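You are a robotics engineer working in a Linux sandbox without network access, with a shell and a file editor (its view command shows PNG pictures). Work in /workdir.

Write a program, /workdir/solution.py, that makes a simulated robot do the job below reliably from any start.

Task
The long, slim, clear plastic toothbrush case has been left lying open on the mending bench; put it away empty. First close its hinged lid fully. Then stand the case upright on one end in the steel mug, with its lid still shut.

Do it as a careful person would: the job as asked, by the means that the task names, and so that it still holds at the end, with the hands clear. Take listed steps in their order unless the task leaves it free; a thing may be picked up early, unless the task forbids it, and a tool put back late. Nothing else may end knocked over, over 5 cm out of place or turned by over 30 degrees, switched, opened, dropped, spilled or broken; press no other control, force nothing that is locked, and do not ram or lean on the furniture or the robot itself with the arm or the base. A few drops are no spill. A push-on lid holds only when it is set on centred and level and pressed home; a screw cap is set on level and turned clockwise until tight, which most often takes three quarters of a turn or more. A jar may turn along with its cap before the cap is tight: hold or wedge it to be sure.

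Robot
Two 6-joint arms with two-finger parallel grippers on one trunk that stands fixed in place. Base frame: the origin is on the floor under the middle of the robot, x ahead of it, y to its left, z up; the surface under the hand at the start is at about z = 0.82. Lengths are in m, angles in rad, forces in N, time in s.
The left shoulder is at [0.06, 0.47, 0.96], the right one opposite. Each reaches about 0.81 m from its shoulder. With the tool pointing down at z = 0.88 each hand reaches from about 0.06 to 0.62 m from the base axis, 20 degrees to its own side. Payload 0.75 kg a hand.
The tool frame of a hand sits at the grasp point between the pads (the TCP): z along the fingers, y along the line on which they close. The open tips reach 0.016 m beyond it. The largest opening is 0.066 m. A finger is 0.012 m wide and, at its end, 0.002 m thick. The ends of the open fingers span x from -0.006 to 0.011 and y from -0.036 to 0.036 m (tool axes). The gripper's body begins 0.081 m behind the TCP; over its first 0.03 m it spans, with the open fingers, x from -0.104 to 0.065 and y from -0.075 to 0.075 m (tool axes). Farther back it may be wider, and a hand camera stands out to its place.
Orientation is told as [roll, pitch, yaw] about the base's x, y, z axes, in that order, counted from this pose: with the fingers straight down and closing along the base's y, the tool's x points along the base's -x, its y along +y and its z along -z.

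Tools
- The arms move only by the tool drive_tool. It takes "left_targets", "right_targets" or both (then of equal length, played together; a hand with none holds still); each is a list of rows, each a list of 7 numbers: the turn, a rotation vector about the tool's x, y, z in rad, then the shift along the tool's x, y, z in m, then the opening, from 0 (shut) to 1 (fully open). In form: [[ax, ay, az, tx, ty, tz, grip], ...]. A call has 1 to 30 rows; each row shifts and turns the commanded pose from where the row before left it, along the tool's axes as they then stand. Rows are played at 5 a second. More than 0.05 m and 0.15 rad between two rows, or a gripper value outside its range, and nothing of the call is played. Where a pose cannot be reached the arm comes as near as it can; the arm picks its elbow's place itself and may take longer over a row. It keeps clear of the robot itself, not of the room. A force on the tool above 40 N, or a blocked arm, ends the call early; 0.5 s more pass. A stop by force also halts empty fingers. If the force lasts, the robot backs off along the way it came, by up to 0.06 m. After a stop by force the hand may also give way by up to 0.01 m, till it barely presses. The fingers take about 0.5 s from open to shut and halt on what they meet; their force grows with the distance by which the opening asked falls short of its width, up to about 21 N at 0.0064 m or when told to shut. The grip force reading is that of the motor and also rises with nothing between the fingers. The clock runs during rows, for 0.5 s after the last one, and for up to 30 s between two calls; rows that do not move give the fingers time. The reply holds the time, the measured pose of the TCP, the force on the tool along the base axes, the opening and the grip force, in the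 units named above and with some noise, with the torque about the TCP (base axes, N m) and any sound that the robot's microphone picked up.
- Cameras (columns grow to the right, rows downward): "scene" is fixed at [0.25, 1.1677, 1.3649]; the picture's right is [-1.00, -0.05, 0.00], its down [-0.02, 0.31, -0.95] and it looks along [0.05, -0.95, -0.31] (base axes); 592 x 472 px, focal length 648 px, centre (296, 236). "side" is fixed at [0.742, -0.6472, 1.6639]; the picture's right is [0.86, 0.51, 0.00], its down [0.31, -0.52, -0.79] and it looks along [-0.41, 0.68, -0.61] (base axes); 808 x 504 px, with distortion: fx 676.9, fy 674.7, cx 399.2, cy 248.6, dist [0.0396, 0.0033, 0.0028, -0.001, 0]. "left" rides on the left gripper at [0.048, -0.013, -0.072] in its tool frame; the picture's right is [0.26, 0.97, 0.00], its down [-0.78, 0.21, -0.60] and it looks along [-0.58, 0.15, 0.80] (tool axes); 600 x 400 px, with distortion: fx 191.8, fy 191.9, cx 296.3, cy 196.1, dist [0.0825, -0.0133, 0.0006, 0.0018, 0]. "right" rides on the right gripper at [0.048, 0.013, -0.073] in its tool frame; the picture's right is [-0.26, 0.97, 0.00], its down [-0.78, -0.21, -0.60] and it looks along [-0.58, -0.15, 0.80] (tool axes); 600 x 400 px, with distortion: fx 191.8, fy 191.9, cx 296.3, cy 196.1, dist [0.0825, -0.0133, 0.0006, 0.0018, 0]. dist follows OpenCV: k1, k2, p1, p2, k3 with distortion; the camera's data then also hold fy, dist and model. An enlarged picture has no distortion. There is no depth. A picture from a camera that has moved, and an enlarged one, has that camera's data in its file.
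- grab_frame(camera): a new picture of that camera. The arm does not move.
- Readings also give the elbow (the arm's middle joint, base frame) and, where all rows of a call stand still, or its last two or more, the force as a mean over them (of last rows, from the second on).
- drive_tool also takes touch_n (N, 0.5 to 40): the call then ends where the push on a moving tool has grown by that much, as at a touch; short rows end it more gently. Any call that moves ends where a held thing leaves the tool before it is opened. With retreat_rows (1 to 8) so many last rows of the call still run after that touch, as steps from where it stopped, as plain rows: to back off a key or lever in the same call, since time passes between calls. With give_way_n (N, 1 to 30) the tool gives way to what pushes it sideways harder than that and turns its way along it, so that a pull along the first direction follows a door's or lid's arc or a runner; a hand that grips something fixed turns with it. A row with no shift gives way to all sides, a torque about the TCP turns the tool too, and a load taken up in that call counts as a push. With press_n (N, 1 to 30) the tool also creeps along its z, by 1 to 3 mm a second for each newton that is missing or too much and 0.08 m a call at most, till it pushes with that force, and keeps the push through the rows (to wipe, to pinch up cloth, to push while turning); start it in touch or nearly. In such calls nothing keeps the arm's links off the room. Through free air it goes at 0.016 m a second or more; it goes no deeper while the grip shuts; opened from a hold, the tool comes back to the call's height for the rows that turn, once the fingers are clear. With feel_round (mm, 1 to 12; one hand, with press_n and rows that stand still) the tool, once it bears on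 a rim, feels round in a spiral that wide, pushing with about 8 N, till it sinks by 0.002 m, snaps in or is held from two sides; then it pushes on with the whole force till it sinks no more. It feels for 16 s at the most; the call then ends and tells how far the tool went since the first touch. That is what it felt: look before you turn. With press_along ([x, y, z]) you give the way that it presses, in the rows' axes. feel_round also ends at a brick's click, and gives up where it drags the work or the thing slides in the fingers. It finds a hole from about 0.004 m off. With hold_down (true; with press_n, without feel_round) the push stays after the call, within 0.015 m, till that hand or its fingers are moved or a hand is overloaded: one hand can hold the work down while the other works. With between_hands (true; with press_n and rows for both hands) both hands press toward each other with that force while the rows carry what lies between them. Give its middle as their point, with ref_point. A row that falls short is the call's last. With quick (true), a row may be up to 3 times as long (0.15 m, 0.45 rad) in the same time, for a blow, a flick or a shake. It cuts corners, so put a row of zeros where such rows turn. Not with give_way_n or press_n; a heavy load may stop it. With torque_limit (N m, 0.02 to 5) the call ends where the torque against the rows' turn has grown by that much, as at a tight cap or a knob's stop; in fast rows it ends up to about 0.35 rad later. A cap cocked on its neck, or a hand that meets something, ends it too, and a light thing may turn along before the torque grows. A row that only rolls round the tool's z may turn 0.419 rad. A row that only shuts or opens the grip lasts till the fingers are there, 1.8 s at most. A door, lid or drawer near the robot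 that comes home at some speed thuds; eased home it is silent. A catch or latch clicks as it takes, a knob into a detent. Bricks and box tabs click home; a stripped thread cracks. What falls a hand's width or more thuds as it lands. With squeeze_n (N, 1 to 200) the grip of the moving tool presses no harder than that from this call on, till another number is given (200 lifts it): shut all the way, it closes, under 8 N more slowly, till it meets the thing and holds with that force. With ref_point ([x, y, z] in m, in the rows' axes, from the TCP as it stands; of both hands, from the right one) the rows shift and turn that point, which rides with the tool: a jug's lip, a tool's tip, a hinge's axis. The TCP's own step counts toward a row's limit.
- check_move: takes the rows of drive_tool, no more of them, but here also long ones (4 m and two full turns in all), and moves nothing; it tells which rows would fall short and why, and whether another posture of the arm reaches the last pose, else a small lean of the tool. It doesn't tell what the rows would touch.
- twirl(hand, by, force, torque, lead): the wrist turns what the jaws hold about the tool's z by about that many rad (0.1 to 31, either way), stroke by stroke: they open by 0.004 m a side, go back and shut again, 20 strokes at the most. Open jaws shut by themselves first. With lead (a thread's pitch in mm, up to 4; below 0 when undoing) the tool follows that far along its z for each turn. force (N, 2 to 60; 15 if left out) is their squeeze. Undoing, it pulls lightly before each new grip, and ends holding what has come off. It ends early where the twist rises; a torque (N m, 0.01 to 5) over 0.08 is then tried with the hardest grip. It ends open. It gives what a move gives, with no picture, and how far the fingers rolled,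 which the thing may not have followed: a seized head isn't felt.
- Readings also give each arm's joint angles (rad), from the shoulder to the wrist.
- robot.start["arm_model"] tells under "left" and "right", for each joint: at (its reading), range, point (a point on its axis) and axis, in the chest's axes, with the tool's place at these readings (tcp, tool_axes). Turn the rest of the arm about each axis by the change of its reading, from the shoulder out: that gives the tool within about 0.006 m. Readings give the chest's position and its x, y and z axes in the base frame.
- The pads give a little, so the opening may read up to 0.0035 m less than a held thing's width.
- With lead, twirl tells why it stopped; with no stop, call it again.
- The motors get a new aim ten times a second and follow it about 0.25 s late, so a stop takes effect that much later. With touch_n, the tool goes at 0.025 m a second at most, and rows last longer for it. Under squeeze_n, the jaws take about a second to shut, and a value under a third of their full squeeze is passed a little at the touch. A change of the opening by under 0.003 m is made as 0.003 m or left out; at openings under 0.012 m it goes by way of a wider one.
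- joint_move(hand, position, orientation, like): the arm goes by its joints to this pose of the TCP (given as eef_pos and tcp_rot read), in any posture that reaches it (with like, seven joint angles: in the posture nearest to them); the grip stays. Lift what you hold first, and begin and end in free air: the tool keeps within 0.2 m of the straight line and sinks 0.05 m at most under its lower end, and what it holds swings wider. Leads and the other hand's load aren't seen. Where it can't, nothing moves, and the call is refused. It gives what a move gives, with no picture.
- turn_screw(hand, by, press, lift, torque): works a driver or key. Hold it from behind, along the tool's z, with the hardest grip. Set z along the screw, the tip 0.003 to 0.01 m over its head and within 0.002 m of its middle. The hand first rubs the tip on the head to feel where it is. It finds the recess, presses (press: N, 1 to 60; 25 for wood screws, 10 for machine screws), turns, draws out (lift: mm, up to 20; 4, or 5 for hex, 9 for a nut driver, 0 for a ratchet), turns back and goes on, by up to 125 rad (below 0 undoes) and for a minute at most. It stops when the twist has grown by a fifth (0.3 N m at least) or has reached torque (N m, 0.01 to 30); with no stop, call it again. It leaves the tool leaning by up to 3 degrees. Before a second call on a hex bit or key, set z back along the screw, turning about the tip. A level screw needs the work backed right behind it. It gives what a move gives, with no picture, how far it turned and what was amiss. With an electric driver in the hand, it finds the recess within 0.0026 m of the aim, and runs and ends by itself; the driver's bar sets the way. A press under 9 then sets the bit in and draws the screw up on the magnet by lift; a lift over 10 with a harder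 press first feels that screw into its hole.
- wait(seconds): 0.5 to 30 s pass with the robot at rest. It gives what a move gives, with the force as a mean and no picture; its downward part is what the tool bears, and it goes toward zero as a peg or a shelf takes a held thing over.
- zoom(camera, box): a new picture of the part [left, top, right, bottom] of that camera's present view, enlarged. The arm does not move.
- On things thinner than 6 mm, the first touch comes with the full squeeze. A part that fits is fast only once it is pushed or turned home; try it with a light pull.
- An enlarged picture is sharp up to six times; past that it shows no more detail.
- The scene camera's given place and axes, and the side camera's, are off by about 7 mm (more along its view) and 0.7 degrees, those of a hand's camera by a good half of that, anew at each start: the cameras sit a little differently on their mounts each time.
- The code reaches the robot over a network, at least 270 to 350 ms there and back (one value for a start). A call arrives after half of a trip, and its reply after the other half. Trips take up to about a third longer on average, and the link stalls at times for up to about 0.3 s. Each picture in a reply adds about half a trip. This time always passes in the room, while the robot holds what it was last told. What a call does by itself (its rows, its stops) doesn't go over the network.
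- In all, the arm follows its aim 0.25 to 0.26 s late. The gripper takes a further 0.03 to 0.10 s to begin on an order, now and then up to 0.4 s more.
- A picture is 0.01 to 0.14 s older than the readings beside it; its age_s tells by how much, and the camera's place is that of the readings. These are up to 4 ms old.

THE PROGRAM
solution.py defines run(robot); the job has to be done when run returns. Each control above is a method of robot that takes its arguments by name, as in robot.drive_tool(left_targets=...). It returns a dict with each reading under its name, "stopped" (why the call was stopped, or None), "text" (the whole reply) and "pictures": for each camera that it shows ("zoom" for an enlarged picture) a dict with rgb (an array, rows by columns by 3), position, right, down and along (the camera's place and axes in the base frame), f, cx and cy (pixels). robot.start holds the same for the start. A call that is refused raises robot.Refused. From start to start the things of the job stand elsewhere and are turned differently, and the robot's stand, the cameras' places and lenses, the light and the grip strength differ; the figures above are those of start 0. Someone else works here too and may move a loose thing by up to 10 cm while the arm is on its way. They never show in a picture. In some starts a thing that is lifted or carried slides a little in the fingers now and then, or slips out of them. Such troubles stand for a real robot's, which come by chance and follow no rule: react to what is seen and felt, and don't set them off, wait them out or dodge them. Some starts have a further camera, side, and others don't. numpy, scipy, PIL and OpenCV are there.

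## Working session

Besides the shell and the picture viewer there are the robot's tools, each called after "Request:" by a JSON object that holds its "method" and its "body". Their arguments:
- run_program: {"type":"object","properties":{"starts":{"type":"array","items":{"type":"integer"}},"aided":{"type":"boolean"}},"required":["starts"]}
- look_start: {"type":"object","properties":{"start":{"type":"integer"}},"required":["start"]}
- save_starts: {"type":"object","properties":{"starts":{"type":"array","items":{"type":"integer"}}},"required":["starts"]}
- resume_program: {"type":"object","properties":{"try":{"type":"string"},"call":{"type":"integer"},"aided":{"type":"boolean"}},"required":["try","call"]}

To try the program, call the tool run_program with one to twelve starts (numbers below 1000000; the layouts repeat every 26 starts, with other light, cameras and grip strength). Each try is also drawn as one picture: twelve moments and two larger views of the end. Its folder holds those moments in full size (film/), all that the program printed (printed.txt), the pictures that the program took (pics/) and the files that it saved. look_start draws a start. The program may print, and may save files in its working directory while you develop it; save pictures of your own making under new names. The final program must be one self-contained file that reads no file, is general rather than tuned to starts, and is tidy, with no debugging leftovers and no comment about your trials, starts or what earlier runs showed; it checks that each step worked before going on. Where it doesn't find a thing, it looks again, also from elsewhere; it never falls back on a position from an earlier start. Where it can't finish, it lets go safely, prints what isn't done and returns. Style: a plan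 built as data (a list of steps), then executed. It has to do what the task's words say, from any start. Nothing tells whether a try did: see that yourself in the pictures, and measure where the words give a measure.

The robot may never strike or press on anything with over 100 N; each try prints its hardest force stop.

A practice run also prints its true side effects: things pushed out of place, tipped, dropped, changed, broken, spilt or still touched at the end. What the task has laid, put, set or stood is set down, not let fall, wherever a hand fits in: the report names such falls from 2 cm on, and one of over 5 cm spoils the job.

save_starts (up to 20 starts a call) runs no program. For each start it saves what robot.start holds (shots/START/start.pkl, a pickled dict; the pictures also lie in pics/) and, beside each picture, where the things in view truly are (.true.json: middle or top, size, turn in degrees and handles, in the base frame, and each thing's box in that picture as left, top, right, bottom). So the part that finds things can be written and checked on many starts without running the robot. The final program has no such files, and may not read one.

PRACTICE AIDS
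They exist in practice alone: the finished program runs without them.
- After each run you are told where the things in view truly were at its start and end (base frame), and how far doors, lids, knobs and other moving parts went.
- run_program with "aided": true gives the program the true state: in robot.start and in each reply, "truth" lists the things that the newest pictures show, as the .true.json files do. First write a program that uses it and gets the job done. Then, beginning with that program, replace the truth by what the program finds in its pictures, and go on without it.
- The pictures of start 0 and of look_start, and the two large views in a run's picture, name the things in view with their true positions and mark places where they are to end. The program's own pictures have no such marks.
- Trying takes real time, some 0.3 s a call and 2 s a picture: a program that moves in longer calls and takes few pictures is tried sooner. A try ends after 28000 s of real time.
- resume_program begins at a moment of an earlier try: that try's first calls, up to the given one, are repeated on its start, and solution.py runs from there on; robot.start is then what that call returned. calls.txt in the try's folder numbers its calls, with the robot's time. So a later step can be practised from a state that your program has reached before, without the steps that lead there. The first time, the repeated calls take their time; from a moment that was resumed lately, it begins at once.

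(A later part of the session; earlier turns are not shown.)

Request:
{"method": "run_program", "body": {"starts": [4276,4381,4486,4591,4696,4801,4906]}}

```text
start 4276: the program ran to its end; ended at 283 s after 169 calls; force stops 0; side effects: none; picture: runs/029_start4276/film.png
truly, at the start (base frame, m): travel case lid middle [0.411, 0.058, 0.856], turned to 110.0 degrees (shut 0.0, open 110.0); toothbrush travel case middle [0.435, 0.08, 0.831], turned 132.0 degrees; steel mug middle [0.404, 0.247, 0.864], turned 32.0 degrees; toothbrush middle [0.42, -0.224, 0.828], turned 90.0 degrees; stitch length dial middle [0.684, -0.125, 1.053], turned to 60.0 degrees (shut 0.0, open 180.0); thread tension dial middle [0.689, 0.155, 1.058], turned to 90.0 degrees (shut 0.0, open 180.0); notions tray middle [0.595, -0.13, 0.83], turned -90.0 degrees; sewing start button middle [0.697, 0.148, 1.01], slid to -0.0 (shut 0.0, open 0.003); striped hem sample middle [0.603, 0.027, 0.821], its own corners [[0.57, 0.097, 0.822], [0.561, -0.032, 0.822], [0.634, -0.043, 0.821], [0.643, 0.087, 0.821]], 100% lying open; thimble middle [0.563, -0.27, 0.831], turned 90.0 degrees; denim patch middle [0.604, 0.227, 0.821], its own corners [[0.558, 0.289, 0.821], [0.563, 0.169, 0.822], [0.647, 0.166, 0.821], [0.642, 0.286, 0.821]], 100% lying open; sewing machine power switch middle [0.687, -0.118, 0.92], slid to 0.0 (shut 0.0, open 0.014); bobbin middle [0.575, 0.36, 0.826], turned 90.0 degrees; brass button middle [0.59, -0.25, 0.824], turned 90.0 degrees
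truly, at the end (base frame, m): travel case lid middle [0.424, 0.269, 0.921], turned to 0.0 degrees (shut 0.0, open 110.0); toothbrush travel case middle [0.428, 0.249, 0.921], turned -129.0 degrees; steel mug middle [0.404, 0.247, 0.864], turned 32.0 degrees; toothbrush middle [0.42, -0.224, 0.828], turned 90.0 degrees
truly, parts that move: travel case lid turns from 0 (shut) to 110 (open) degrees: 110 at the start, -0 to 110 on the way, 0 at the end; stitch length dial turns from 0 (shut) to 180 (open) degrees: 60 at the start, 60 to 60 on the way, 60 at the end; thread tension dial turns from 0 (shut) to 180 (open) degrees: 90 at the start, 90 to 90 on the way, 90 at the end; sewing start button slides from 0 (shut) to 3 (open) mm: -0 at the start, -0 to -0 on the way, -0 at the end; sewing machine power switch slides from 0 (shut) to 14 (open) mm: 0 at the start, 0 to 0 on the way, 0 at the end; bobbin winder switch slides from 0 (shut) to 14 (open) mm: 0 at the start, 0 to 0 on the way, 0 at the end; winder chuck turns from 0 (shut) to 360 (open) degrees: 0 at the start, 0 to 0 on the way, 0 at the end; needle bar slides from 0 (shut) to 10 (open) mm: 0 at the start, 0 to 0 on the way, 0 at the end
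take: the case has slid in the fingers
erect: stopped in row 5 (left hand): the held thing left the tool; the commanded pose is now the measured one
check: the case is not in the mug
take: stopped in row 4 (left hand): the held thing left the tool; the commanded pose is now the measured one
Done: the case is shut and stands in the mug.

start 4381: the program ran to its end; ended at 156 s after 99 calls; force stops 0; side effects: none; picture: runs/029_start4381/film.png
truly, at the start (base frame, m): travel case lid middle [0.414, -0.221, 0.856], turned to 110.0 degrees (shut 0.0, open 110.0); toothbrush travel case middle [0.382, -0.216, 0.831], turned -99.0 degrees; steel mug middle [0.491, -0.016, 0.864], turned 30.0 degrees; thimble middle [0.563, -0.37, 0.831], turned 90.0 degrees; ultrasonic start button middle [0.582, -0.52, 0.873], slid to -0.0 (shut 0.0, open 0.003); stitch length dial middle [0.684, -0.225, 1.053], turned to 60.0 degrees (shut 0.0, open 180.0); toothbrush middle [0.42, -0.571, 0.828], turned 90.0 degrees; brass button middle [0.59, -0.35, 0.824], turned 90.0 degrees; ultrasonic bath middle [0.655, -0.47, 0.878], turned -90.0 degrees; coat button middle [0.63, -0.325, 0.822], turned 90.0 degrees; notions tray middle [0.595, -0.23, 0.83], turned -90.0 degrees; sewing hand wheel middle [0.765, -0.299, 1.035], turned to -0.0 degrees (shut 0.0, open 360.0); water jug middle [0.613, -0.651, 0.885], turned -110.0 degrees; thread tension dial middle [0.689, 0.055, 1.058], turned to 90.0 degrees (shut 0.0, open 180.0); sewing start button middle [0.697, 0.048, 1.01], slid to -0.0 (shut 0.0, open 0.003); denim patch middle [0.604, 0.127, 0.821], its own corners [[0.558, 0.189, 0.821], [0.563, 0.069, 0.822], [0.647, 0.066, 0.821], [0.642, 0.186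, 0.821]], 100% lying open
truly, at the end (base frame, m): travel case lid middle [0.501, -0.008, 0.921], turned to 0.0 degrees (shut 0.0, open 110.0); toothbrush travel case middle [0.52, -0.003, 0.921], turned -146.0 degrees; steel mug middle [0.491, -0.016, 0.864], turned 30.0 degrees
truly, parts that move: travel case lid turns from 0 (shut) to 110 (open) degrees: 110 at the start, -0 to 110 on the way, 0 at the end; ultrasonic start button slides from 0 (shut) to 3 (open) mm: -0 at the start, -0 to -0 on the way, -0 at the end; stitch length dial turns from 0 (shut) to 180 (open) degrees: 60 at the start, 60 to 60 on the way, 60 at the end; sewing hand wheel turns from 0 (shut) to 360 (open) degrees: -0 at the start, -0 to -0 on the way, -0 at the end; thread tension dial turns from 0 (shut) to 180 (open) degrees: 90 at the start, 90 to 90 on the way, 90 at the end; sewing start button slides from 0 (shut) to 3 (open) mm: -0 at the start, -0 to -0 on the way, -0 at the end; needle bar slides from 0 (shut) to 10 (open) mm: 0 at the start, 0 to 0 on the way, 0 at the end; sewing machine power switch slides from 0 (shut) to 14 (open) mm: 0 at the start, 0 to 0 on the way, 0 at the end
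Done: the case is shut and stands in the mug.

start 4486: the program ran to its end; ended at 560 s after 234 calls; force stops 0; side effects: none; picture: runs/029_start4486/film.png
truly, at the start (base frame, m): travel case lid middle [0.378, -0.117, 0.856], turned to 110.0 degrees (shut 0.0, open 110.0); toothbrush travel case middle [0.404, -0.137, 0.831], turned 51.0 degrees; steel mug middle [0.348, 0.123, 0.864], turned -93.0 degrees; toothbrush middle [0.42, -0.437, 0.828], turned 90.0 degrees; thimble middle [0.563, -0.27, 0.831], turned 90.0 degrees; stitch length dial middle [0.684, -0.125, 1.053], turned to 60.0 degrees (shut 0.0, open 180.0); brass button middle [0.59, -0.25, 0.824], turned 90.0 degrees; ultrasonic start button middle [0.582, -0.42, 0.873], slid to -0.0 (shut 0.0, open 0.003); notions tray middle [0.595, -0.13, 0.83], turned -90.0 degrees; coat button middle [0.63, -0.225, 0.822], turned 90.0 degrees; sewing machine power switch middle [0.687, -0.118, 0.92], slid to 0.0 (shut 0.0, open 0.014); thread tension dial middle [0.689, 0.155, 1.058], turned to 90.0 degrees (shut 0.0, open 180.0); ultrasonic bath middle [0.655, -0.37, 0.878], turned -90.0 degrees; striped hem sample middle [0.603, 0.027, 0.821], its own corners [[0.57, 0.097, 0.822], [0.561, -0.032, 0.822], [0.634, -0.043, 0.821], [0.643, 0.087, 0.821]], 100% lying open; sewing start button middle [0.697, 0.148, 1.01], slid to -0.0 (shut 0.0, open 0.003); sewing hand wheel middle [0.765, -0.199, 1.035], turned to -0.0 degrees (shut 0.0, open 360.0)
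truly, at the end (base frame, m): travel case lid middle [0.543, 0.031, 0.839], turned to 0.0 degrees (shut 0.0, open 110.0); toothbrush travel case middle [0.563, 0.035, 0.839], turned 100.0 degrees; steel mug middle [0.348, 0.123, 0.864], turned -93.0 degrees; striped hem sample middle [0.603, 0.027, 0.821], its own corners [[0.57, 0.097, 0.822], [0.561, -0.033, 0.821], [0.634, -0.043, 0.821], [0.643, 0.087, 0.821]], 100% lying open; thread tension dial middle [0.689, 0.155, 1.058], turned to 90.0 degrees (shut 0.0, open 180.0); denim patch middle [0.604, 0.227, 0.821], its own corners [[0.558, 0.289, 0.821], [0.563, 0.169, 0.822], [0.647, 0.166, 0.821], [0.642, 0.286, 0.821]], 100% lying open; needle bar middle [0.726, 0.142, 0.959], slid to 0.0 (shut 0.0, open 0.01); notions tray middle [0.595, -0.131, 0.83], turned -89.0 degrees; sewing machine power switch middle [0.687, -0.118, 0.92], slid to 0.0 (shut 0.0, open 0.014); sewing machine middle [0.755, 0.02, 0.968], turned -90.0 degrees; stitch length dial middle [0.684, -0.125, 1.053], turned to 60.0 degrees (shut 0.0, open 180.0); bobbin middle [0.575, 0.36, 0.826], turned 90.0 degrees; spare bobbin middle [0.572, 0.4, 0.826], turned 90.0 degrees; coat button middle [0.63, -0.225, 0.822], turned 90.0 degrees; brass button middle [0.59, -0.25, 0.824], turned 90.0 degrees; thimble middle [0.563, -0.27, 0.831], turned 90.0 degrees
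truly, parts that move: travel case lid turns from 0 (shut) to 110 (open) degrees: 110 at the start, -0 to 110 on the way, 0 at the end; stitch length dial turns from 0 (shut) to 180 (open) degrees: 60 at the start, 60 to 60 on the way, 60 at the end; ultrasonic start button slides from 0 (shut) to 3 (open) mm: -0 at the start, -0 to -0 on the way, -0 at the end; sewing machine power switch slides from 0 (shut) to 14 (open) mm: 0 at the start, 0 to 0 on the way, 0 at the end; thread tension dial turns from 0 (shut) to 180 (open) degrees: 90 at the start, 90 to 90 on the way, 90 at the end; sewing start button slides from 0 (shut) to 3 (open) mm: -0 at the start, -0 to -0 on the way, -0 at the end; sewing hand wheel turns from 0 (shut) to 360 (open) degrees: -0 at the start, -0 to -0 on the way, -0 at the end; needle bar slides from 0 (shut) to 10 (open) mm: 0 at the start, 0 to 0 on the way, 0 at the end
take: the case has slid in the fingers
take: the case has slid in the fingers
erect: stopped in row 1 (right hand): the held thing left the tool; the commanded pose is now the measured one
check: the case is not in the mug
relay: the case cannot be brought within reach of the mug
relay: the case cannot be brought within reach of the mug
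relay: the case cannot be brought within reach of the mug
relay: the case cannot be brought within reach of the mug
relay: the case cannot be brought within reach of the mug
relay: the case cannot be brought within reach of the mug
relay: the case cannot be brought within reach of the mug
relay: the case cannot be brought within reach of the mug
relay: the case cannot be brought within reach of the mug
relay: the case cannot be brought within reach of the mug
relay: the case cannot be brought within reach of the mug
relay: the case cannot be brought within reach of the mug
relay: the case cannot be brought within reach of the mug
relay: the case cannot be brought within reach of the mug
relay: the case cannot be brought within reach of the mug
relay: the case cannot be brought within reach of the mug
Not done: bring the case within reach of the mug; take the case; see where the mug is now; turn the case upright; bring the case over the mug; lower the case into the mug; let go of the case; see that the case stands in the mug.

start 4591: the program ran to its end; ended at 1613 s after 386 calls; force stops 0; side effects: brush case lid is still touched; picture: runs/029_start4591/film.png
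truly, at the start (base frame, m): travel case lid middle [0.403, 0.077, 0.856], turned to 110.0 degrees (shut 0.0, open 110.0); toothbrush travel case middle [0.387, 0.106, 0.831], turned -151.0 degrees; steel mug middle [0.395, 0.326, 0.864], turned -66.0 degrees; ultrasonic start button middle [0.582, -0.47, 0.873], slid to -0.0 (shut 0.0, open 0.003); bobbin middle [0.575, 0.31, 0.826], turned 90.0 degrees; spare bobbin middle [0.572, 0.35, 0.826], turned 90.0 degrees; thread spool middle [0.575, 0.42, 0.845], turned 90.0 degrees; thread tension dial middle [0.689, 0.105, 1.058], turned to 90.0 degrees (shut 0.0, open 180.0); thread spool middle [0.575, 0.47, 0.845], turned 90.0 degrees; bobbin winder switch middle [0.642, 0.387, 0.872], slid to 0.0 (shut 0.0, open 0.014); denim patch middle [0.604, 0.177, 0.821], its own corners [[0.558, 0.239, 0.821], [0.563, 0.119, 0.822], [0.647, 0.116, 0.821], [0.642, 0.236, 0.821]], 100% lying open; water jug middle [0.613, -0.601, 0.885], turned -110.0 degrees; sewing start button middle [0.697, 0.098, 1.01], slid to -0.0 (shut 0.0, open 0.003); thimble middle [0.563, -0.32, 0.831], turned 90.0 degrees
truly, at the end (base frame, m): travel case lid middle [0.213, 0.288, 1.13], turned to 72.6 degrees (shut 0.0, open 110.0); toothbrush travel case middle [0.2, 0.254, 1.124], turned -31.0 degrees; steel mug middle [0.395, 0.326, 0.864], turned -66.0 degrees; ultrasonic start button middle [0.582, -0.47, 0.873], slid to -0.0 (shut 0.0, open 0.003); water jug middle [0.613, -0.601, 0.885], turned -110.0 degrees; ultrasonic bath middle [0.655, -0.42, 0.878], turned -90.0 degrees; thimble middle [0.563, -0.32, 0.831], turned 90.0 degrees; brass button middle [0.59, -0.3, 0.824], turned 90.0 degrees; kitchen scale middle [0.71,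 -0.715, 0.829], turned -90.0 degrees; notions tray middle [0.595, -0.18, 0.83], turned -90.0 degrees; sewing hand wheel middle [0.765, -0.249, 1.035], turned to -0.0 degrees (shut 0.0, open 360.0); toothbrush middle [0.42, -0.184, 0.828], turned 90.0 degrees; lint roller middle [0.9, -0.47, 0.846], turned -85.0 degrees; sewing machine power switch middle [0.687, -0.168, 0.92], slid to 0.0 (shut 0.0, open 0.014); stitch length dial middle [0.684, -0.175, 1.053], turned to 60.0 degrees (shut 0.0, open 180.0)
truly, parts that move: travel case lid turns from 0 (shut) to 110 (open) degrees: 110 at the start, 57.2 to 110 on the way, 72.6 at the end; ultrasonic start button slides from 0 (shut) to 3 (open) mm: -0 at the start, -0 to -0 on the way, -0 at the end; thread tension dial turns from 0 (shut) to 180 (open) degrees: 90 at the start, 90 to 90 on the way, 90 at the end; bobbin winder switch slides from 0 (shut) to 14 (open) mm: 0 at the start, 0 to 0 on the way, 0 at the end; sewing start button slides from 0 (shut) to 3 (open) mm: -0 at the start, -0 to -0 on the way, -0 at the end; needle bar slides from 0 (shut) to 10 (open) mm: 0 at the start, 0 to 0 on the way, 0 at the end; presser foot lever slides from 0 (shut) to 14 (open) mm: 0 at the start, 0 to 0 on the way, 0 at the end; sewing machine power switch slides from 0 (shut) to 14 (open) mm: 0 at the start, 0 to 0 on the way, 0 at the end
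fold: a pose was out of reach
fold: no arm can close the lid
fold: no arm can close the lid
fold: no arm can close the lid
fold: no arm can close the lid
fold: no arm can close the lid
fold: no arm can close the lid
fold: no arm can close the lid
fold: no arm can close the lid
fold: no arm can close the lid
fold: no arm can close the lid
fold: no arm can close the lid
fold: no arm can close the lid
fold: no arm can close the lid
fold: no arm can close the lid
fold: no arm can close the lid
fold: no arm can close the lid
fold: no arm can close the lid
fold: no arm can close the lid
fold: no arm can close the lid
Not done: fold the lid forward; lay the lid down; press the lid home; bring the case within reach of the mug; take the case; see where the mug is now; turn the case upright; bring the case over the mug; lower the case into the mug; let go of the case; see that the case stands in the mug.

start 4696: the program ran to its end; ended at 201 s after 113 calls; force stops 0; side effects: none; picture: runs/029_start4696/film.png
truly, at the start (base frame, m): travel case lid middle [0.437, -0.044, 0.856], turned to 110.0 degrees (shut 0.0, open 110.0); toothbrush travel case middle [0.412, -0.065, 0.831], turned -49.0 degrees; steel mug middle [0.504, 0.268, 0.864], turned -11.0 degrees; toothbrush middle [0.47, -0.294, 0.828], turned 90.0 degrees
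truly, at the end (base frame, m): travel case lid middle [0.526, 0.272, 0.921], turned to 0.0 degrees (shut 0.0, open 110.0); toothbrush travel case middle [0.53, 0.252, 0.921], turned -9.0 degrees; steel mug middle [0.505, 0.267, 0.864], turned -15.0 degrees; toothbrush middle [0.47, -0.294, 0.828], turned 90.0 degrees
truly, parts that move: travel case lid turns from 0 (shut) to 110 (open) degrees: 110 at the start, -0 to 110 on the way, 0 at the end; sewing start button slides from 0 (shut) to 3 (open) mm: -0 at the start, -0 to -0 on the way, -0 at the end; thread tension dial turns from 0 (shut) to 180 (open) degrees: 90 at the start, 90 to 90 on the way, 90 at the end; sewing machine power switch slides from 0 (shut) to 14 (open) mm: 0 at the start, 0 to 0 on the way, 0 at the end; needle bar slides from 0 (shut) to 10 (open) mm: 0 at the start, 0 to 0 on the way, 0 at the end; stitch length dial turns from 0 (shut) to 180 (open) degrees: 60 at the start, 60 to 60 on the way, 60 at the end; presser foot lever slides from 0 (shut) to 14 (open) mm: 0 at the start, 0 to 0 on the way, 0 at the end; bobbin winder switch slides from 0 (shut) to 14 (open) mm: 0 at the start, 0 to 0 on the way, 0 at the end
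fold: the case is not where it was
Done: the case is shut and stands in the mug.

start 4801: the program ran to its end; ended at 170 s after 100 calls; force stops 0; side effects: none; picture: runs/029_start4801/film.png
truly, at the start (base frame, m): travel case lid middle [0.426, -0.056, 0.856], turned to 110.0 degrees (shut 0.0, open 110.0); toothbrush travel case middle [0.458, -0.061, 0.831], turned 81.0 degrees; steel mug middle [0.388, 0.199, 0.864], turned 129.0 degrees; toothbrush middle [0.36, -0.35, 0.828], turned 90.0 degrees; thread tension dial middle [0.689, 0.105, 1.058], turned to 90.0 degrees (shut 0.0, open 180.0); stitch length dial middle [0.684, -0.175, 1.053], turned to 60.0 degrees (shut 0.0, open 180.0); notions tray middle [0.595, -0.18, 0.83], turned -90.0 degrees; sewing start button middle [0.697, 0.098, 1.01], slid to -0.0 (shut 0.0, open 0.003); denim patch middle [0.604, 0.177, 0.821], its own corners [[0.558, 0.239, 0.821], [0.563, 0.119, 0.822], [0.647, 0.116, 0.821], [0.642, 0.236, 0.821]], 100% lying open; striped hem sample middle [0.603, -0.023, 0.821], its own corners [[0.57, 0.047, 0.822], [0.561, -0.082, 0.822], [0.634, -0.093, 0.821], [0.643, 0.037, 0.821]], 100% lying open; thimble middle [0.563, -0.32, 0.831], turned 90.0 degrees
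truly, at the end (base frame, m): travel case lid middle [0.363, 0.211, 0.921], turned to 0.0 degrees (shut 0.0, open 110.0); toothbrush travel case middle [0.383, 0.215, 0.921], turned -89.0 degrees; steel mug middle [0.388, 0.199, 0.864], turned 129.0 degrees; toothbrush middle [0.36, -0.35, 0.828], turned 90.0 degrees
truly, parts that move: travel case lid turns from 0 (shut) to 110 (open) degrees: 110 at the start, -0 to 110 on the way, 0 at the end; thread tension dial turns from 0 (shut) to 180 (open) degrees: 90 at the start, 90 to 90 on the way, 90 at the end; stitch length dial turns from 0 (shut) to 180 (open) degrees: 60 at the start, 60 to 60 on the way, 60 at the end; sewing start button slides from 0 (shut) to 3 (open) mm: -0 at the start, -0 to -0 on the way, -0 at the end; sewing machine power switch slides from 0 (shut) to 14 (open) mm: 0 at the start, 0 to 0 on the way, 0 at the end; needle bar slides from 0 (shut) to 10 (open) mm: 0 at the start, 0 to 0 on the way, 0 at the end; ultrasonic start button slides from 0 (shut) to 3 (open) mm: -0 at the start, -0 to -0 on the way, -0 at the end; presser foot lever slides from 0 (shut) to 14 (open) mm: 0 at the start, 0 to 0 on the way, 0 at the end
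Done: the case is shut and stands in the mug.

start 4906: the program ran to its end; ended at 195 s after 119 calls; force stops 0; side effects: none; picture: runs/029_start4906/film.png
truly, at the start (base frame, m): travel case lid middle [0.476, -0.029, 0.856], turned to 110.0 degrees (shut 0.0, open 110.0); toothbrush travel case middle [0.456, -0.003, 0.831], turned -142.0 degrees; steel mug middle [0.478, 0.314, 0.864], turned -154.0 degrees; toothbrush middle [0.42, -0.233, 0.828], turned 90.0 degrees; thread tension dial middle [0.689, 0.155, 1.058], turned to 90.0 degrees (shut 0.0, open 180.0); sewing start button middle [0.697, 0.148, 1.01], slid to -0.0 (shut 0.0, open 0.003); stitch length dial middle [0.684, -0.125, 1.053], turned to 60.0 degrees (shut 0.0, open 180.0); denim patch middle [0.604, 0.227, 0.821], its own corners [[0.558, 0.289, 0.821], [0.563, 0.169, 0.822], [0.647, 0.166, 0.821], [0.642, 0.286, 0.821]], 100% lying open; notions tray middle [0.595, -0.13, 0.83], turned -90.0 degrees; bobbin middle [0.575, 0.36, 0.826], turned 90.0 degrees; striped hem sample middle [0.603, 0.027, 0.821], its own corners [[0.57, 0.097, 0.822], [0.561, -0.032, 0.822], [0.634, -0.043, 0.821], [0.643, 0.087, 0.821]], 100% lying open; needle bar middle [0.726, 0.142, 0.959], slid to 0.0 (shut 0.0, open 0.01); thimble middle [0.563, -0.27, 0.831], turned 90.0 degrees
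truly, at the end (base frame, m): travel case lid middle [0.442, 0.294, 0.921], turned to 0.0 degrees (shut 0.0, open 110.0); toothbrush travel case middle [0.461, 0.302, 0.921], turned -65.0 degrees; steel mug middle [0.476, 0.313, 0.864], turned -152.0 degrees; toothbrush middle [0.42, -0.233, 0.828], turned 90.0 degrees
truly, parts that move: travel case lid turns from 0 (shut) to 110 (open) degrees: 110 at the start, -0 to 110 on the way, 0 at the end; thread tension dial turns from 0 (shut) to 180 (open) degrees: 90 at the start, 90 to 90 on the way, 90 at the end; sewing start button slides from 0 (shut) to 3 (open) mm: -0 at the start, -0 to -0 on the way, -0 at the end; stitch length dial turns from 0 (shut) to 180 (open) degrees: 60 at the start, 60 to 60 on the way, 60 at the end; needle bar slides from 0 (shut) to 10 (open) mm: 0 at the start, 0 to 0 on the way, 0 at the end; sewing machine power switch slides from 0 (shut) to 14 (open) mm: 0 at the start, 0 to 0 on the way, 0 at the end; bobbin winder switch slides from 0 (shut) to 14 (open) mm: 0 at the start, 0 to 0 on the way, 0 at the end; winder chuck turns from 0 (shut) to 360 (open) degrees: 0 at the start, 0 to 0 on the way, 0 at the end
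Done: the case is shut and stands in the mug.
```

Request:
{"method": "run_program", "body": {"starts": [5011,5116,5221,5326,5431,5536,5641]}}

```text
start 5011: the program ran to its end; ended at 182 s after 104 calls; force stops 0; side effects: none; picture: runs/030_start5011/film.png
truly, at the start (base frame, m): travel case lid middle [0.361, -0.05, 0.856], turned to 110.0 degrees (shut 0.0, open 110.0); toothbrush travel case middle [0.328, -0.049, 0.831], turned -92.0 degrees; steel mug middle [0.407, 0.288, 0.864], turned -13.0 degrees; thread tension dial middle [0.689, 0.155, 1.058], turned to 90.0 degrees (shut 0.0, open 180.0); sewing start button middle [0.697, 0.148, 1.01], slid to -0.0 (shut 0.0, open 0.003); toothbrush middle [0.42, -0.34, 0.828], turned 90.0 degrees; denim patch middle [0.603, 0.227, 0.821], its own corners [[0.558, 0.289, 0.821], [0.563, 0.169, 0.822], [0.647, 0.166, 0.821], [0.642, 0.286, 0.821]], 100% lying open; stitch length dial middle [0.684, -0.125, 1.053], turned to 60.0 degrees (shut 0.0, open 180.0); bobbin middle [0.575, 0.36, 0.826], turned 90.0 degrees; notions tray middle [0.595, -0.13, 0.83], turned -90.0 degrees; striped hem sample middle [0.603, 0.027, 0.821], its own corners [[0.57, 0.097, 0.822], [0.561, -0.032, 0.822], [0.634, -0.043, 0.821], [0.643, 0.087, 0.821]], 100% lying open; needle bar middle [0.726, 0.143, 0.959], slid to 0.0 (shut 0.0, open 0.01); spare bobbin middle [0.572, 0.4, 0.826], turned 90.0 degrees; thimble middle [0.563, -0.27, 0.831], turned 90.0 degrees; sewing machine power switch middle [0.688, -0.118, 0.92], slid to 0.0 (shut 0.0, open 0.014); brass button middle [0.59, -0.25, 0.824], turned 90.0 degrees
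truly, at the end (base frame, m): travel case lid middle [0.416, 0.276, 0.921], turned to 0.0 degrees (shut 0.0, open 110.0); toothbrush travel case middle [0.435, 0.283, 0.921], turned -30.0 degrees; steel mug middle [0.407, 0.288, 0.864], turned -13.0 degrees; toothbrush middle [0.42, -0.34, 0.828], turned 90.0 degrees
truly, parts that move: travel case lid turns from 0 (shut) to 110 (open) degrees: 110 at the start, -0 to 110 on the way, 0 at the end; thread tension dial turns from 0 (shut) to 180 (open) degrees: 90 at the start, 90 to 90 on the way, 90 at the end; sewing start button slides from 0 (shut) to 3 (open) mm: -0 at the start, -0 to -0 on the way, -0 at the end; stitch length dial turns from 0 (shut) to 180 (open) degrees: 60 at the start, 60 to 60 on the way, 60 at the end; needle bar slides from 0 (shut) to 10 (open) mm: 0 at the start, 0 to 0 on the way, 0 at the end; sewing machine power switch slides from 0 (shut) to 14 (open) mm: 0 at the start, 0 to 0 on the way, 0 at the end; ultrasonic start button slides from 0 (shut) to 3 (open) mm: -0 at the start, -0 to -0 on the way, -0 at the end; bobbin winder switch slides from 0 (shut) to 14 (open) mm: 0 at the start, 0 to 0 on the way, 0 at the end
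Done: the case is shut and stands in the mug.

start 5116: the program ran to its end; ended at 258 s after 145 calls; force stops 0; side effects: none; picture: runs/030_start5116/film.png
truly, at the start (base frame, m): travel case lid middle [0.433, -0.129, 0.856], turned to 110.0 degrees (shut 0.0, open 110.0); toothbrush travel case middle [0.441, -0.097, 0.831], turned 166.0 degrees; steel mug middle [0.526, 0.241, 0.864], turned 69.0 degrees; toothbrush middle [0.47, -0.34, 0.828], turned 90.0 degrees
truly, at the end (base frame, m): travel case lid middle [0.523, 0.255, 0.921], turned to 0.0 degrees (shut 0.0, open 110.0); toothbrush travel case middle [0.542, 0.263, 0.921], turned 74.0 degrees; steel mug middle [0.526, 0.241, 0.864], turned 69.0 degrees; toothbrush middle [0.47, -0.34, 0.828], turned 90.0 degrees
truly, parts that move: travel case lid turns from 0 (shut) to 110 (open) degrees: 110 at the start, -0 to 110 on the way, 0 at the end; sewing machine power switch slides from 0 (shut) to 14 (open) mm: 0 at the start, 0 to 0 on the way, 0 at the end; stitch length dial turns from 0 (shut) to 180 (open) degrees: 60 at the start, 60 to 60 on the way, 60 at the end; sewing start button slides from 0 (shut) to 3 (open) mm: -0 at the start, -0 to -0 on the way, -0 at the end; ultrasonic start button slides from 0 (shut) to 3 (open) mm: -0 at the start, -0 to -0 on the way, -0 at the end; thread tension dial turns from 0 (shut) to 180 (open) degrees: 90 at the start, 90 to 90 on the way, 90 at the end; needle bar slides from 0 (shut) to 10 (open) mm: 0 at the start, 0 to 0 on the way, 0 at the end; bobbin winder switch slides from 0 (shut) to 14 (open) mm: 0 at the start, 0 to 0 on the way, 0 at the end
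take: the case is not where it was
take: the case is not where it was
take: the case is not where it was
Done: the case is shut and stands in the mug.

start 5221: the program ran to its end; ended at 165 s after 101 calls; force stops 0; side effects: none; picture: runs/030_start5221/film.png
truly, at the start (base frame, m): travel case lid middle [0.39, -0.28, 0.856], turned to 110.0 degrees (shut 0.0, open 110.0); toothbrush travel case middle [0.37, -0.254, 0.831], turned -143.0 degrees; steel mug middle [0.384, -0.025, 0.864], turned -52.0 degrees; thread spool middle [0.575, 0.47, 0.845], turned 90.0 degrees; thread spool middle [0.575, 0.42, 0.845], turned 90.0 degrees; toothbrush middle [0.42, -0.52, 0.828], turned 90.0 degrees; cloth-wrapped button blank middle [0.585, 0.532, 0.828], turned 90.0 degrees; cloth-wrapped button blank middle [0.585, 0.568, 0.828], turned 90.0 degrees; bobbin winder switch middle [0.642, 0.387, 0.872], slid to 0.0 (shut 0.0, open 0.014); spare bobbin middle [0.572, 0.35, 0.826], turned 90.0 degrees; cloth-wrapped button blank middle [0.62, 0.532, 0.828], turned 90.0 degrees; ultrasonic start button middle [0.582, -0.47, 0.873], slid to -0.0 (shut 0.0, open 0.003); blanks tray middle [0.62, 0.55, 0.827], turned 0.0 degrees; bobbin middle [0.575, 0.31, 0.826], turned 90.0 degrees; cloth-wrapped button blank middle [0.62, 0.568, 0.828], turned 90.0 degrees; thimble middle [0.563, -0.32, 0.831], turned 90.0 degrees
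truly, at the end (base frame, m): travel case lid middle [0.399, -0.06, 0.921], turned to 0.0 degrees (shut 0.0, open 110.0); toothbrush travel case middle [0.4, -0.039, 0.921], turned 127.0 degrees; steel mug middle [0.385, -0.027, 0.864], turned -51.0 degrees; toothbrush middle [0.42, -0.52, 0.828], turned 90.0 degrees
truly, parts that move: travel case lid turns from 0 (shut) to 110 (open) degrees: 110 at the start, -0 to 110 on the way, 0 at the end; bobbin winder switch slides from 0 (shut) to 14 (open) mm: 0 at the start, 0 to 0 on the way, 0 at the end; ultrasonic start button slides from 0 (shut) to 3 (open) mm: -0 at the start, -0 to -0 on the way, -0 at the end; press ram slides from 0 (shut) to 58 (open) mm: -0 at the start, -0 to -0 on the way, -0 at the end; sewing machine power switch slides from 0 (shut) to 14 (open) mm: 0 at the start, 0 to 0 on the way, 0 at the end; stitch length dial turns from 0 (shut) to 180 (open) degrees: 60 at the start, 60 to 60 on the way, 60 at the end; sewing hand wheel turns from 0 (shut) to 360 (open) degrees: -0 at the start, -0 to -0 on the way, -0 at the end; sewing start button slides from 0 (shut) to 3 (open) mm: -0 at the start, -0 to -0 on the way, -0 at the end
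Done: the case is shut and stands in the mug.

start 5326: the program ran to its end; ended at 226 s after 130 calls; force stops 0; side effects: none; picture: runs/030_start5326/film.png
truly, at the start (base frame, m): travel case lid middle [0.322, -0.161, 0.856], turned to 110.0 degrees (shut 0.0, open 110.0); toothbrush travel case middle [0.354, -0.169, 0.831], turned 76.0 degrees; steel mug middle [0.487, 0.229, 0.864], turned -134.0 degrees; toothbrush middle [0.42, -0.419, 0.828], turned 90.0 degrees; thimble middle [0.563, -0.27, 0.831], turned 90.0 degrees; ultrasonic start button middle [0.582, -0.42, 0.873], slid to -0.0 (shut 0.0, open 0.003); stitch length dial middle [0.684, -0.125, 1.053], turned to 60.0 degrees (shut 0.0, open 180.0); brass button middle [0.59, -0.25, 0.824], turned 90.0 degrees; striped hem sample middle [0.603, 0.027, 0.821], its own corners [[0.57, 0.097, 0.822], [0.561, -0.032, 0.822], [0.634, -0.043, 0.821], [0.643, 0.087, 0.821]], 100% lying open; thread tension dial middle [0.689, 0.155, 1.058], turned to 90.0 degrees (shut 0.0, open 180.0); sewing start button middle [0.697, 0.148, 1.01], slid to -0.0 (shut 0.0, open 0.003); notions tray middle [0.595, -0.13, 0.83], turned -90.0 degrees; coat button middle [0.63, -0.225, 0.822], turned 90.0 degrees; ultrasonic bath middle [0.655, -0.37, 0.878], turned -90.0 degrees
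truly, at the end (base frame, m): travel case lid middle [0.455, 0.206, 0.921], turned to 0.0 degrees (shut 0.0, open 110.0); toothbrush travel case middle [0.474, 0.214, 0.921], turned 40.0 degrees; steel mug middle [0.487, 0.229, 0.864], turned -134.0 degrees; toothbrush middle [0.42, -0.419, 0.828], turned 90.0 degrees
truly, parts that move: travel case lid turns from 0 (shut) to 110 (open) degrees: 110 at the start, -0 to 110 on the way, 0 at the end; ultrasonic start button slides from 0 (shut) to 3 (open) mm: -0 at the start, -0 to -0 on the way, -0 at the end; stitch length dial turns from 0 (shut) to 180 (open) degrees: 60 at the start, 60 to 60 on the way, 60 at the end; thread tension dial turns from 0 (shut) to 180 (open) degrees: 90 at the start, 90 to 90 on the way, 90 at the end; sewing start button slides from 0 (shut) to 3 (open) mm: -0 at the start, -0 to -0 on the way, -0 at the end; sewing machine power switch slides from 0 (shut) to 14 (open) mm: 0 at the start, 0 to 0 on the way, 0 at the end; presser foot lever slides from 0 (shut) to 14 (open) mm: 0 at the start, 0 to 0 on the way, 0 at the end; sewing hand wheel turns from 0 (shut) to 360 (open) degrees: -0 at the start, -0 to -0 on the way, -0 at the end
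relay: the case is not where it was
Done: the case is shut and stands in the mug.

start 5431: the program ran to its end; ended at 234 s after 131 calls; force stops 0; side effects: none; picture: runs/030_start5431/film.png
truly, at the start (base frame, m): travel case lid middle [0.402, -0.093, 0.856], turned to 110.0 degrees (shut 0.0, open 110.0); toothbrush travel case middle [0.405, -0.06, 0.831], turned 174.0 degrees; steel mug middle [0.414, 0.283, 0.864], turned -152.0 degrees; toothbrush middle [0.42, -0.24, 0.828], turned 90.0 degrees; stitch length dial middle [0.684, -0.175, 1.053], turned to 60.0 degrees (shut 0.0, open 180.0); notions tray middle [0.595, -0.18, 0.83], turned -90.0 degrees; thread tension dial middle [0.689, 0.105, 1.058], turned to 90.0 degrees (shut 0.0, open 180.0); thimble middle [0.563, -0.32, 0.831], turned 90.0 degrees; striped hem sample middle [0.603, -0.023, 0.821], its own corners [[0.57, 0.047, 0.822], [0.561, -0.082, 0.822], [0.634, -0.093, 0.821], [0.643, 0.037, 0.821]], 100% lying open
truly, at the end (base frame, m): travel case lid middle [0.379, 0.268, 0.921], turned to 0.0 degrees (shut 0.0, open 110.0); toothbrush travel case middle [0.399, 0.274, 0.921], turned -152.0 degrees; steel mug middle [0.414, 0.283, 0.864], turned -152.0 degrees; toothbrush middle [0.42, -0.24, 0.828], turned 90.0 degrees
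truly, parts that move: travel case lid turns from 0 (shut) to 110 (open) degrees: 110 at the start, -0 to 110 on the way, 0 at the end; stitch length dial turns from 0 (shut) to 180 (open) degrees: 60 at the start, 60 to 60 on the way, 60 at the end; thread tension dial turns from 0 (shut) to 180 (open) degrees: 90 at the start, 90 to 90 on the way, 90 at the end; needle bar slides from 0 (shut) to 10 (open) mm: 0 at the start, 0 to 0 on the way, 0 at the end; sewing machine power switch slides from 0 (shut) to 14 (open) mm: 0 at the start, 0 to 0 on the way, 0 at the end; sewing hand wheel turns from 0 (shut) to 360 (open) degrees: -0 at the start, -0 to -0 on the way, -0 at the end; ultrasonic start button slides from 0 (shut) to 3 (open) mm: -0 at the start, -0 to -0 on the way, -0 at the end; bobbin winder switch slides from 0 (shut) to 14 (open) mm: 0 at the start, 0 to 0 on the way, 0 at the end
take: the case is not where it was
take: the case is not where it was
Done: the case is shut and stands in the mug.

start 5536: the program ran to its end; ended at 179 s after 107 calls; force stops 0; side effects: none; picture: runs/030_start5536/film.png
truly, at the start (base frame, m): travel case lid middle [0.464, 0.063, 0.856], turned to 110.0 degrees (shut 0.0, open 110.0); toothbrush travel case middle [0.435, 0.047, 0.831], turned -61.0 degrees; steel mug middle [0.373, 0.406, 0.864], turned 27.0 degrees; bobbin middle [0.575, 0.36, 0.826], turned 90.0 degrees; spare bobbin middle [0.572, 0.4, 0.826], turned 90.0 degrees; ultrasonic start button middle [0.582, -0.42, 0.873], slid to -0.0 (shut 0.0, open 0.003); thread tension dial middle [0.689, 0.155, 1.058], turned to 90.0 degrees (shut 0.0, open 180.0); denim patch middle [0.604, 0.227, 0.821], its own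 corners [[0.558, 0.289, 0.821], [0.563, 0.169, 0.822], [0.647, 0.166, 0.821], [0.642, 0.286, 0.821]], 100% lying open; thread spool middle [0.575, 0.47, 0.845], turned 90.0 degrees; sewing start button middle [0.697, 0.148, 1.01], slid to -0.0 (shut 0.0, open 0.003); water jug middle [0.613, -0.551, 0.885], turned -110.0 degrees; bobbin winder switch middle [0.642, 0.437, 0.872], slid to 0.0 (shut 0.0, open 0.014); thread spool middle [0.575, 0.52, 0.845], turned 90.0 degrees
truly, at the end (base frame, m): travel case lid middle [0.385, 0.406, 0.921], turned to 0.0 degrees (shut 0.0, open 110.0); toothbrush travel case middle [0.399, 0.42, 0.921], turned 21.0 degrees; steel mug middle [0.373, 0.406, 0.864], turned 27.0 degrees; toothbrush middle [0.42, -0.154, 0.828], turned 90.0 degrees
truly, parts that move: travel case lid turns from 0 (shut) to 110 (open) degrees: 110 at the start, -0 to 110 on the way, 0 at the end; ultrasonic start button slides from 0 (shut) to 3 (open) mm: -0 at the start, -0 to -0 on the way, -0 at the end; thread tension dial turns from 0 (shut) to 180 (open) degrees: 90 at the start, 90 to 90 on the way, 90 at the end; sewing start button slides from 0 (shut) to 3 (open) mm: -0 at the start, -0 to -0 on the way, -0 at the end; bobbin winder switch slides from 0 (shut) to 14 (open) mm: 0 at the start, 0 to 0 on the way, 0 at the end; needle bar slides from 0 (shut) to 10 (open) mm: 0 at the start, 0 to 0 on the way, 0 at the end; sewing machine power switch slides from 0 (shut) to 14 (open) mm: 0 at the start, 0 to 0 on the way, 0 at the end; presser foot lever slides from 0 (shut) to 14 (open) mm: 0 at the start, 0 to 0 on the way, 0 at the end
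take: the case is not where it was
Done: the case is shut and stands in the mug.

start 5641: the program ran to its end; ended at 153 s after 93 calls; force stops 0; side effects: none; picture: runs/030_start5641/film.png
truly, at the start (base frame, m): travel case lid middle [0.334, -0.295, 0.856], turned to 110.0 degrees (shut 0.0, open 110.0); toothbrush travel case middle [0.362, -0.312, 0.831], turned 59.0 degrees; steel mug middle [0.457, -0.128, 0.864], turned 35.0 degrees; thread spool middle [0.575, 0.42, 0.845], turned 90.0 degrees; thread spool middle [0.575, 0.37, 0.845], turned 90.0 degrees; toothbrush middle [0.42, -0.57, 0.828], turned 90.0 degrees; cloth-wrapped button blank middle [0.585, 0.482, 0.828], turned 90.0 degrees; cloth-wrapped button blank middle [0.585, 0.518, 0.828], turned 90.0 degrees; press ram middle [0.655, 0.64, 0.95], slid to -0.0 (shut 0.0, open 0.058)
truly, at the end (base frame, m): travel case lid middle [0.463, -0.114, 0.921], turned to 0.0 degrees (shut 0.0, open 110.0); toothbrush travel case middle [0.484, -0.116, 0.921], turned 38.0 degrees; steel mug middle [0.457, -0.128, 0.864], turned 35.0 degrees
truly, parts that move: travel case lid turns from 0 (shut) to 110 (open) degrees: 110 at the start, -0 to 110 on the way, 0 at the end; press ram slides from 0 (shut) to 58 (open) mm: -0 at the start, -0 to -0 on the way, -0 at the end; ultrasonic start button slides from 0 (shut) to 3 (open) mm: -0 at the start, -0 to -0 on the way, -0 at the end; sewing machine power switch slides from 0 (shut) to 14 (open) mm: 0 at the start, 0 to 0 on the way, 0 at the end; stitch length dial turns from 0 (shut) to 180 (open) degrees: 60 at the start, 60 to 60 on the way, 60 at the end; sewing hand wheel turns from 0 (shut) to 360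 (open) degrees: -0 at the start, -0 to -0 on the way, -0 at the end; thread tension dial turns from 0 (shut) to 180 (open) degrees: 90 at the start, 90 to 90 on the way, 90 at the end; sewing start button slides from 0 (shut) to 3 (open) mm: -0 at the start, -0 to -0 on the way, -0 at the end
Done: the case is shut and stands in the mug.
```

```bash
cd /workdir; cmp final.py solution.py && echo same; ls runs/029_start4591 runs/029_start4591/pics | head -40; sed -n 1,60p runs/029_start4591/calls.txt | cut -c1-200
```

```text
same
runs/029_start4591:
calls.txt
film
film.png
pics
printed.txt
solution.py

runs/029_start4591/pics:
000_left.json
000_left.png
000_right.json
000_right.png
000_scene.json
000_scene.png
000_side.json
000_side.png
002_left.json
002_left.png
003_right.json
003_right.png
009_scene.json
009_scene.png
010_right.json
010_right.png
011_left.json
011_left.png
012_side.json
012_side.png
015_left.json
015_left.png
018_left.json
018_left.png
020_left.json
020_left.png
022_left.json
022_left.png
025_left.json
025_left.png
027_left.json
1 1.2 s wait
2 1.5 s grab_frame
3 2.1 s grab_frame
4 4.1 s joint_move
5 5.7 s drive_tool
6 8.0 s joint_move
7 9.5 s drive_tool
8 9.8 s grab_frame
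9 10.3 s grab_frame
10 10.8 s grab_frame
11 11.5 s grab_frame
12 41.2 s drive_tool
13 41.6 s grab_frame
14 52.2 s drive_tool
15 52.5 s grab_frame
16 54.4 s drive_tool
17 54.8 s grab_frame
18 57.1 s drive_tool
19 57.4 s grab_frame
20 59.2 s drive_tool
21 59.5 s grab_frame
22 61.5 s drive_tool
23 61.8 s grab_frame
24 63.4 s drive_tool
25 64.8 s drive_tool
26 68.0 s drive_tool
27 69.1 s joint_move
28 70.6 s drive_tool
29 72.2 s drive_tool
30 73.5 s drive_tool
31 78.3 s drive_tool
32 78.6 s grab_frame
33 79.1 s grab_frame
34 79.6 s grab_frame
35 80.1 s grab_frame
36 99.3 s drive_tool
37 99.7 s grab_frame
38 101.9 s drive_tool
39 108.0 s drive_tool
40 108.3 s grab_frame
41 110.6 s drive_tool
42 116.4 s drive_tool
43 116.7 s grab_frame
44 119.1 s drive_tool
45 125.5 s drive_tool
46 125.9 s grab_frame
47 128.3 s drive_tool
48 142.9 s drive_tool
49 143.2 s grab_frame
50 149.2 s drive_tool
51 149.5 s grab_frame
52 157.4 s drive_tool
53 157.7 s grab_frame
54 167.6 s drive_tool
55 167.9 s grab_frame
56 173.6 s drive_tool
57 175.2 s drive_tool
58 179.5 s drive_tool
59 179.7 s grab_frame
60 180.2 s grab_frame
```

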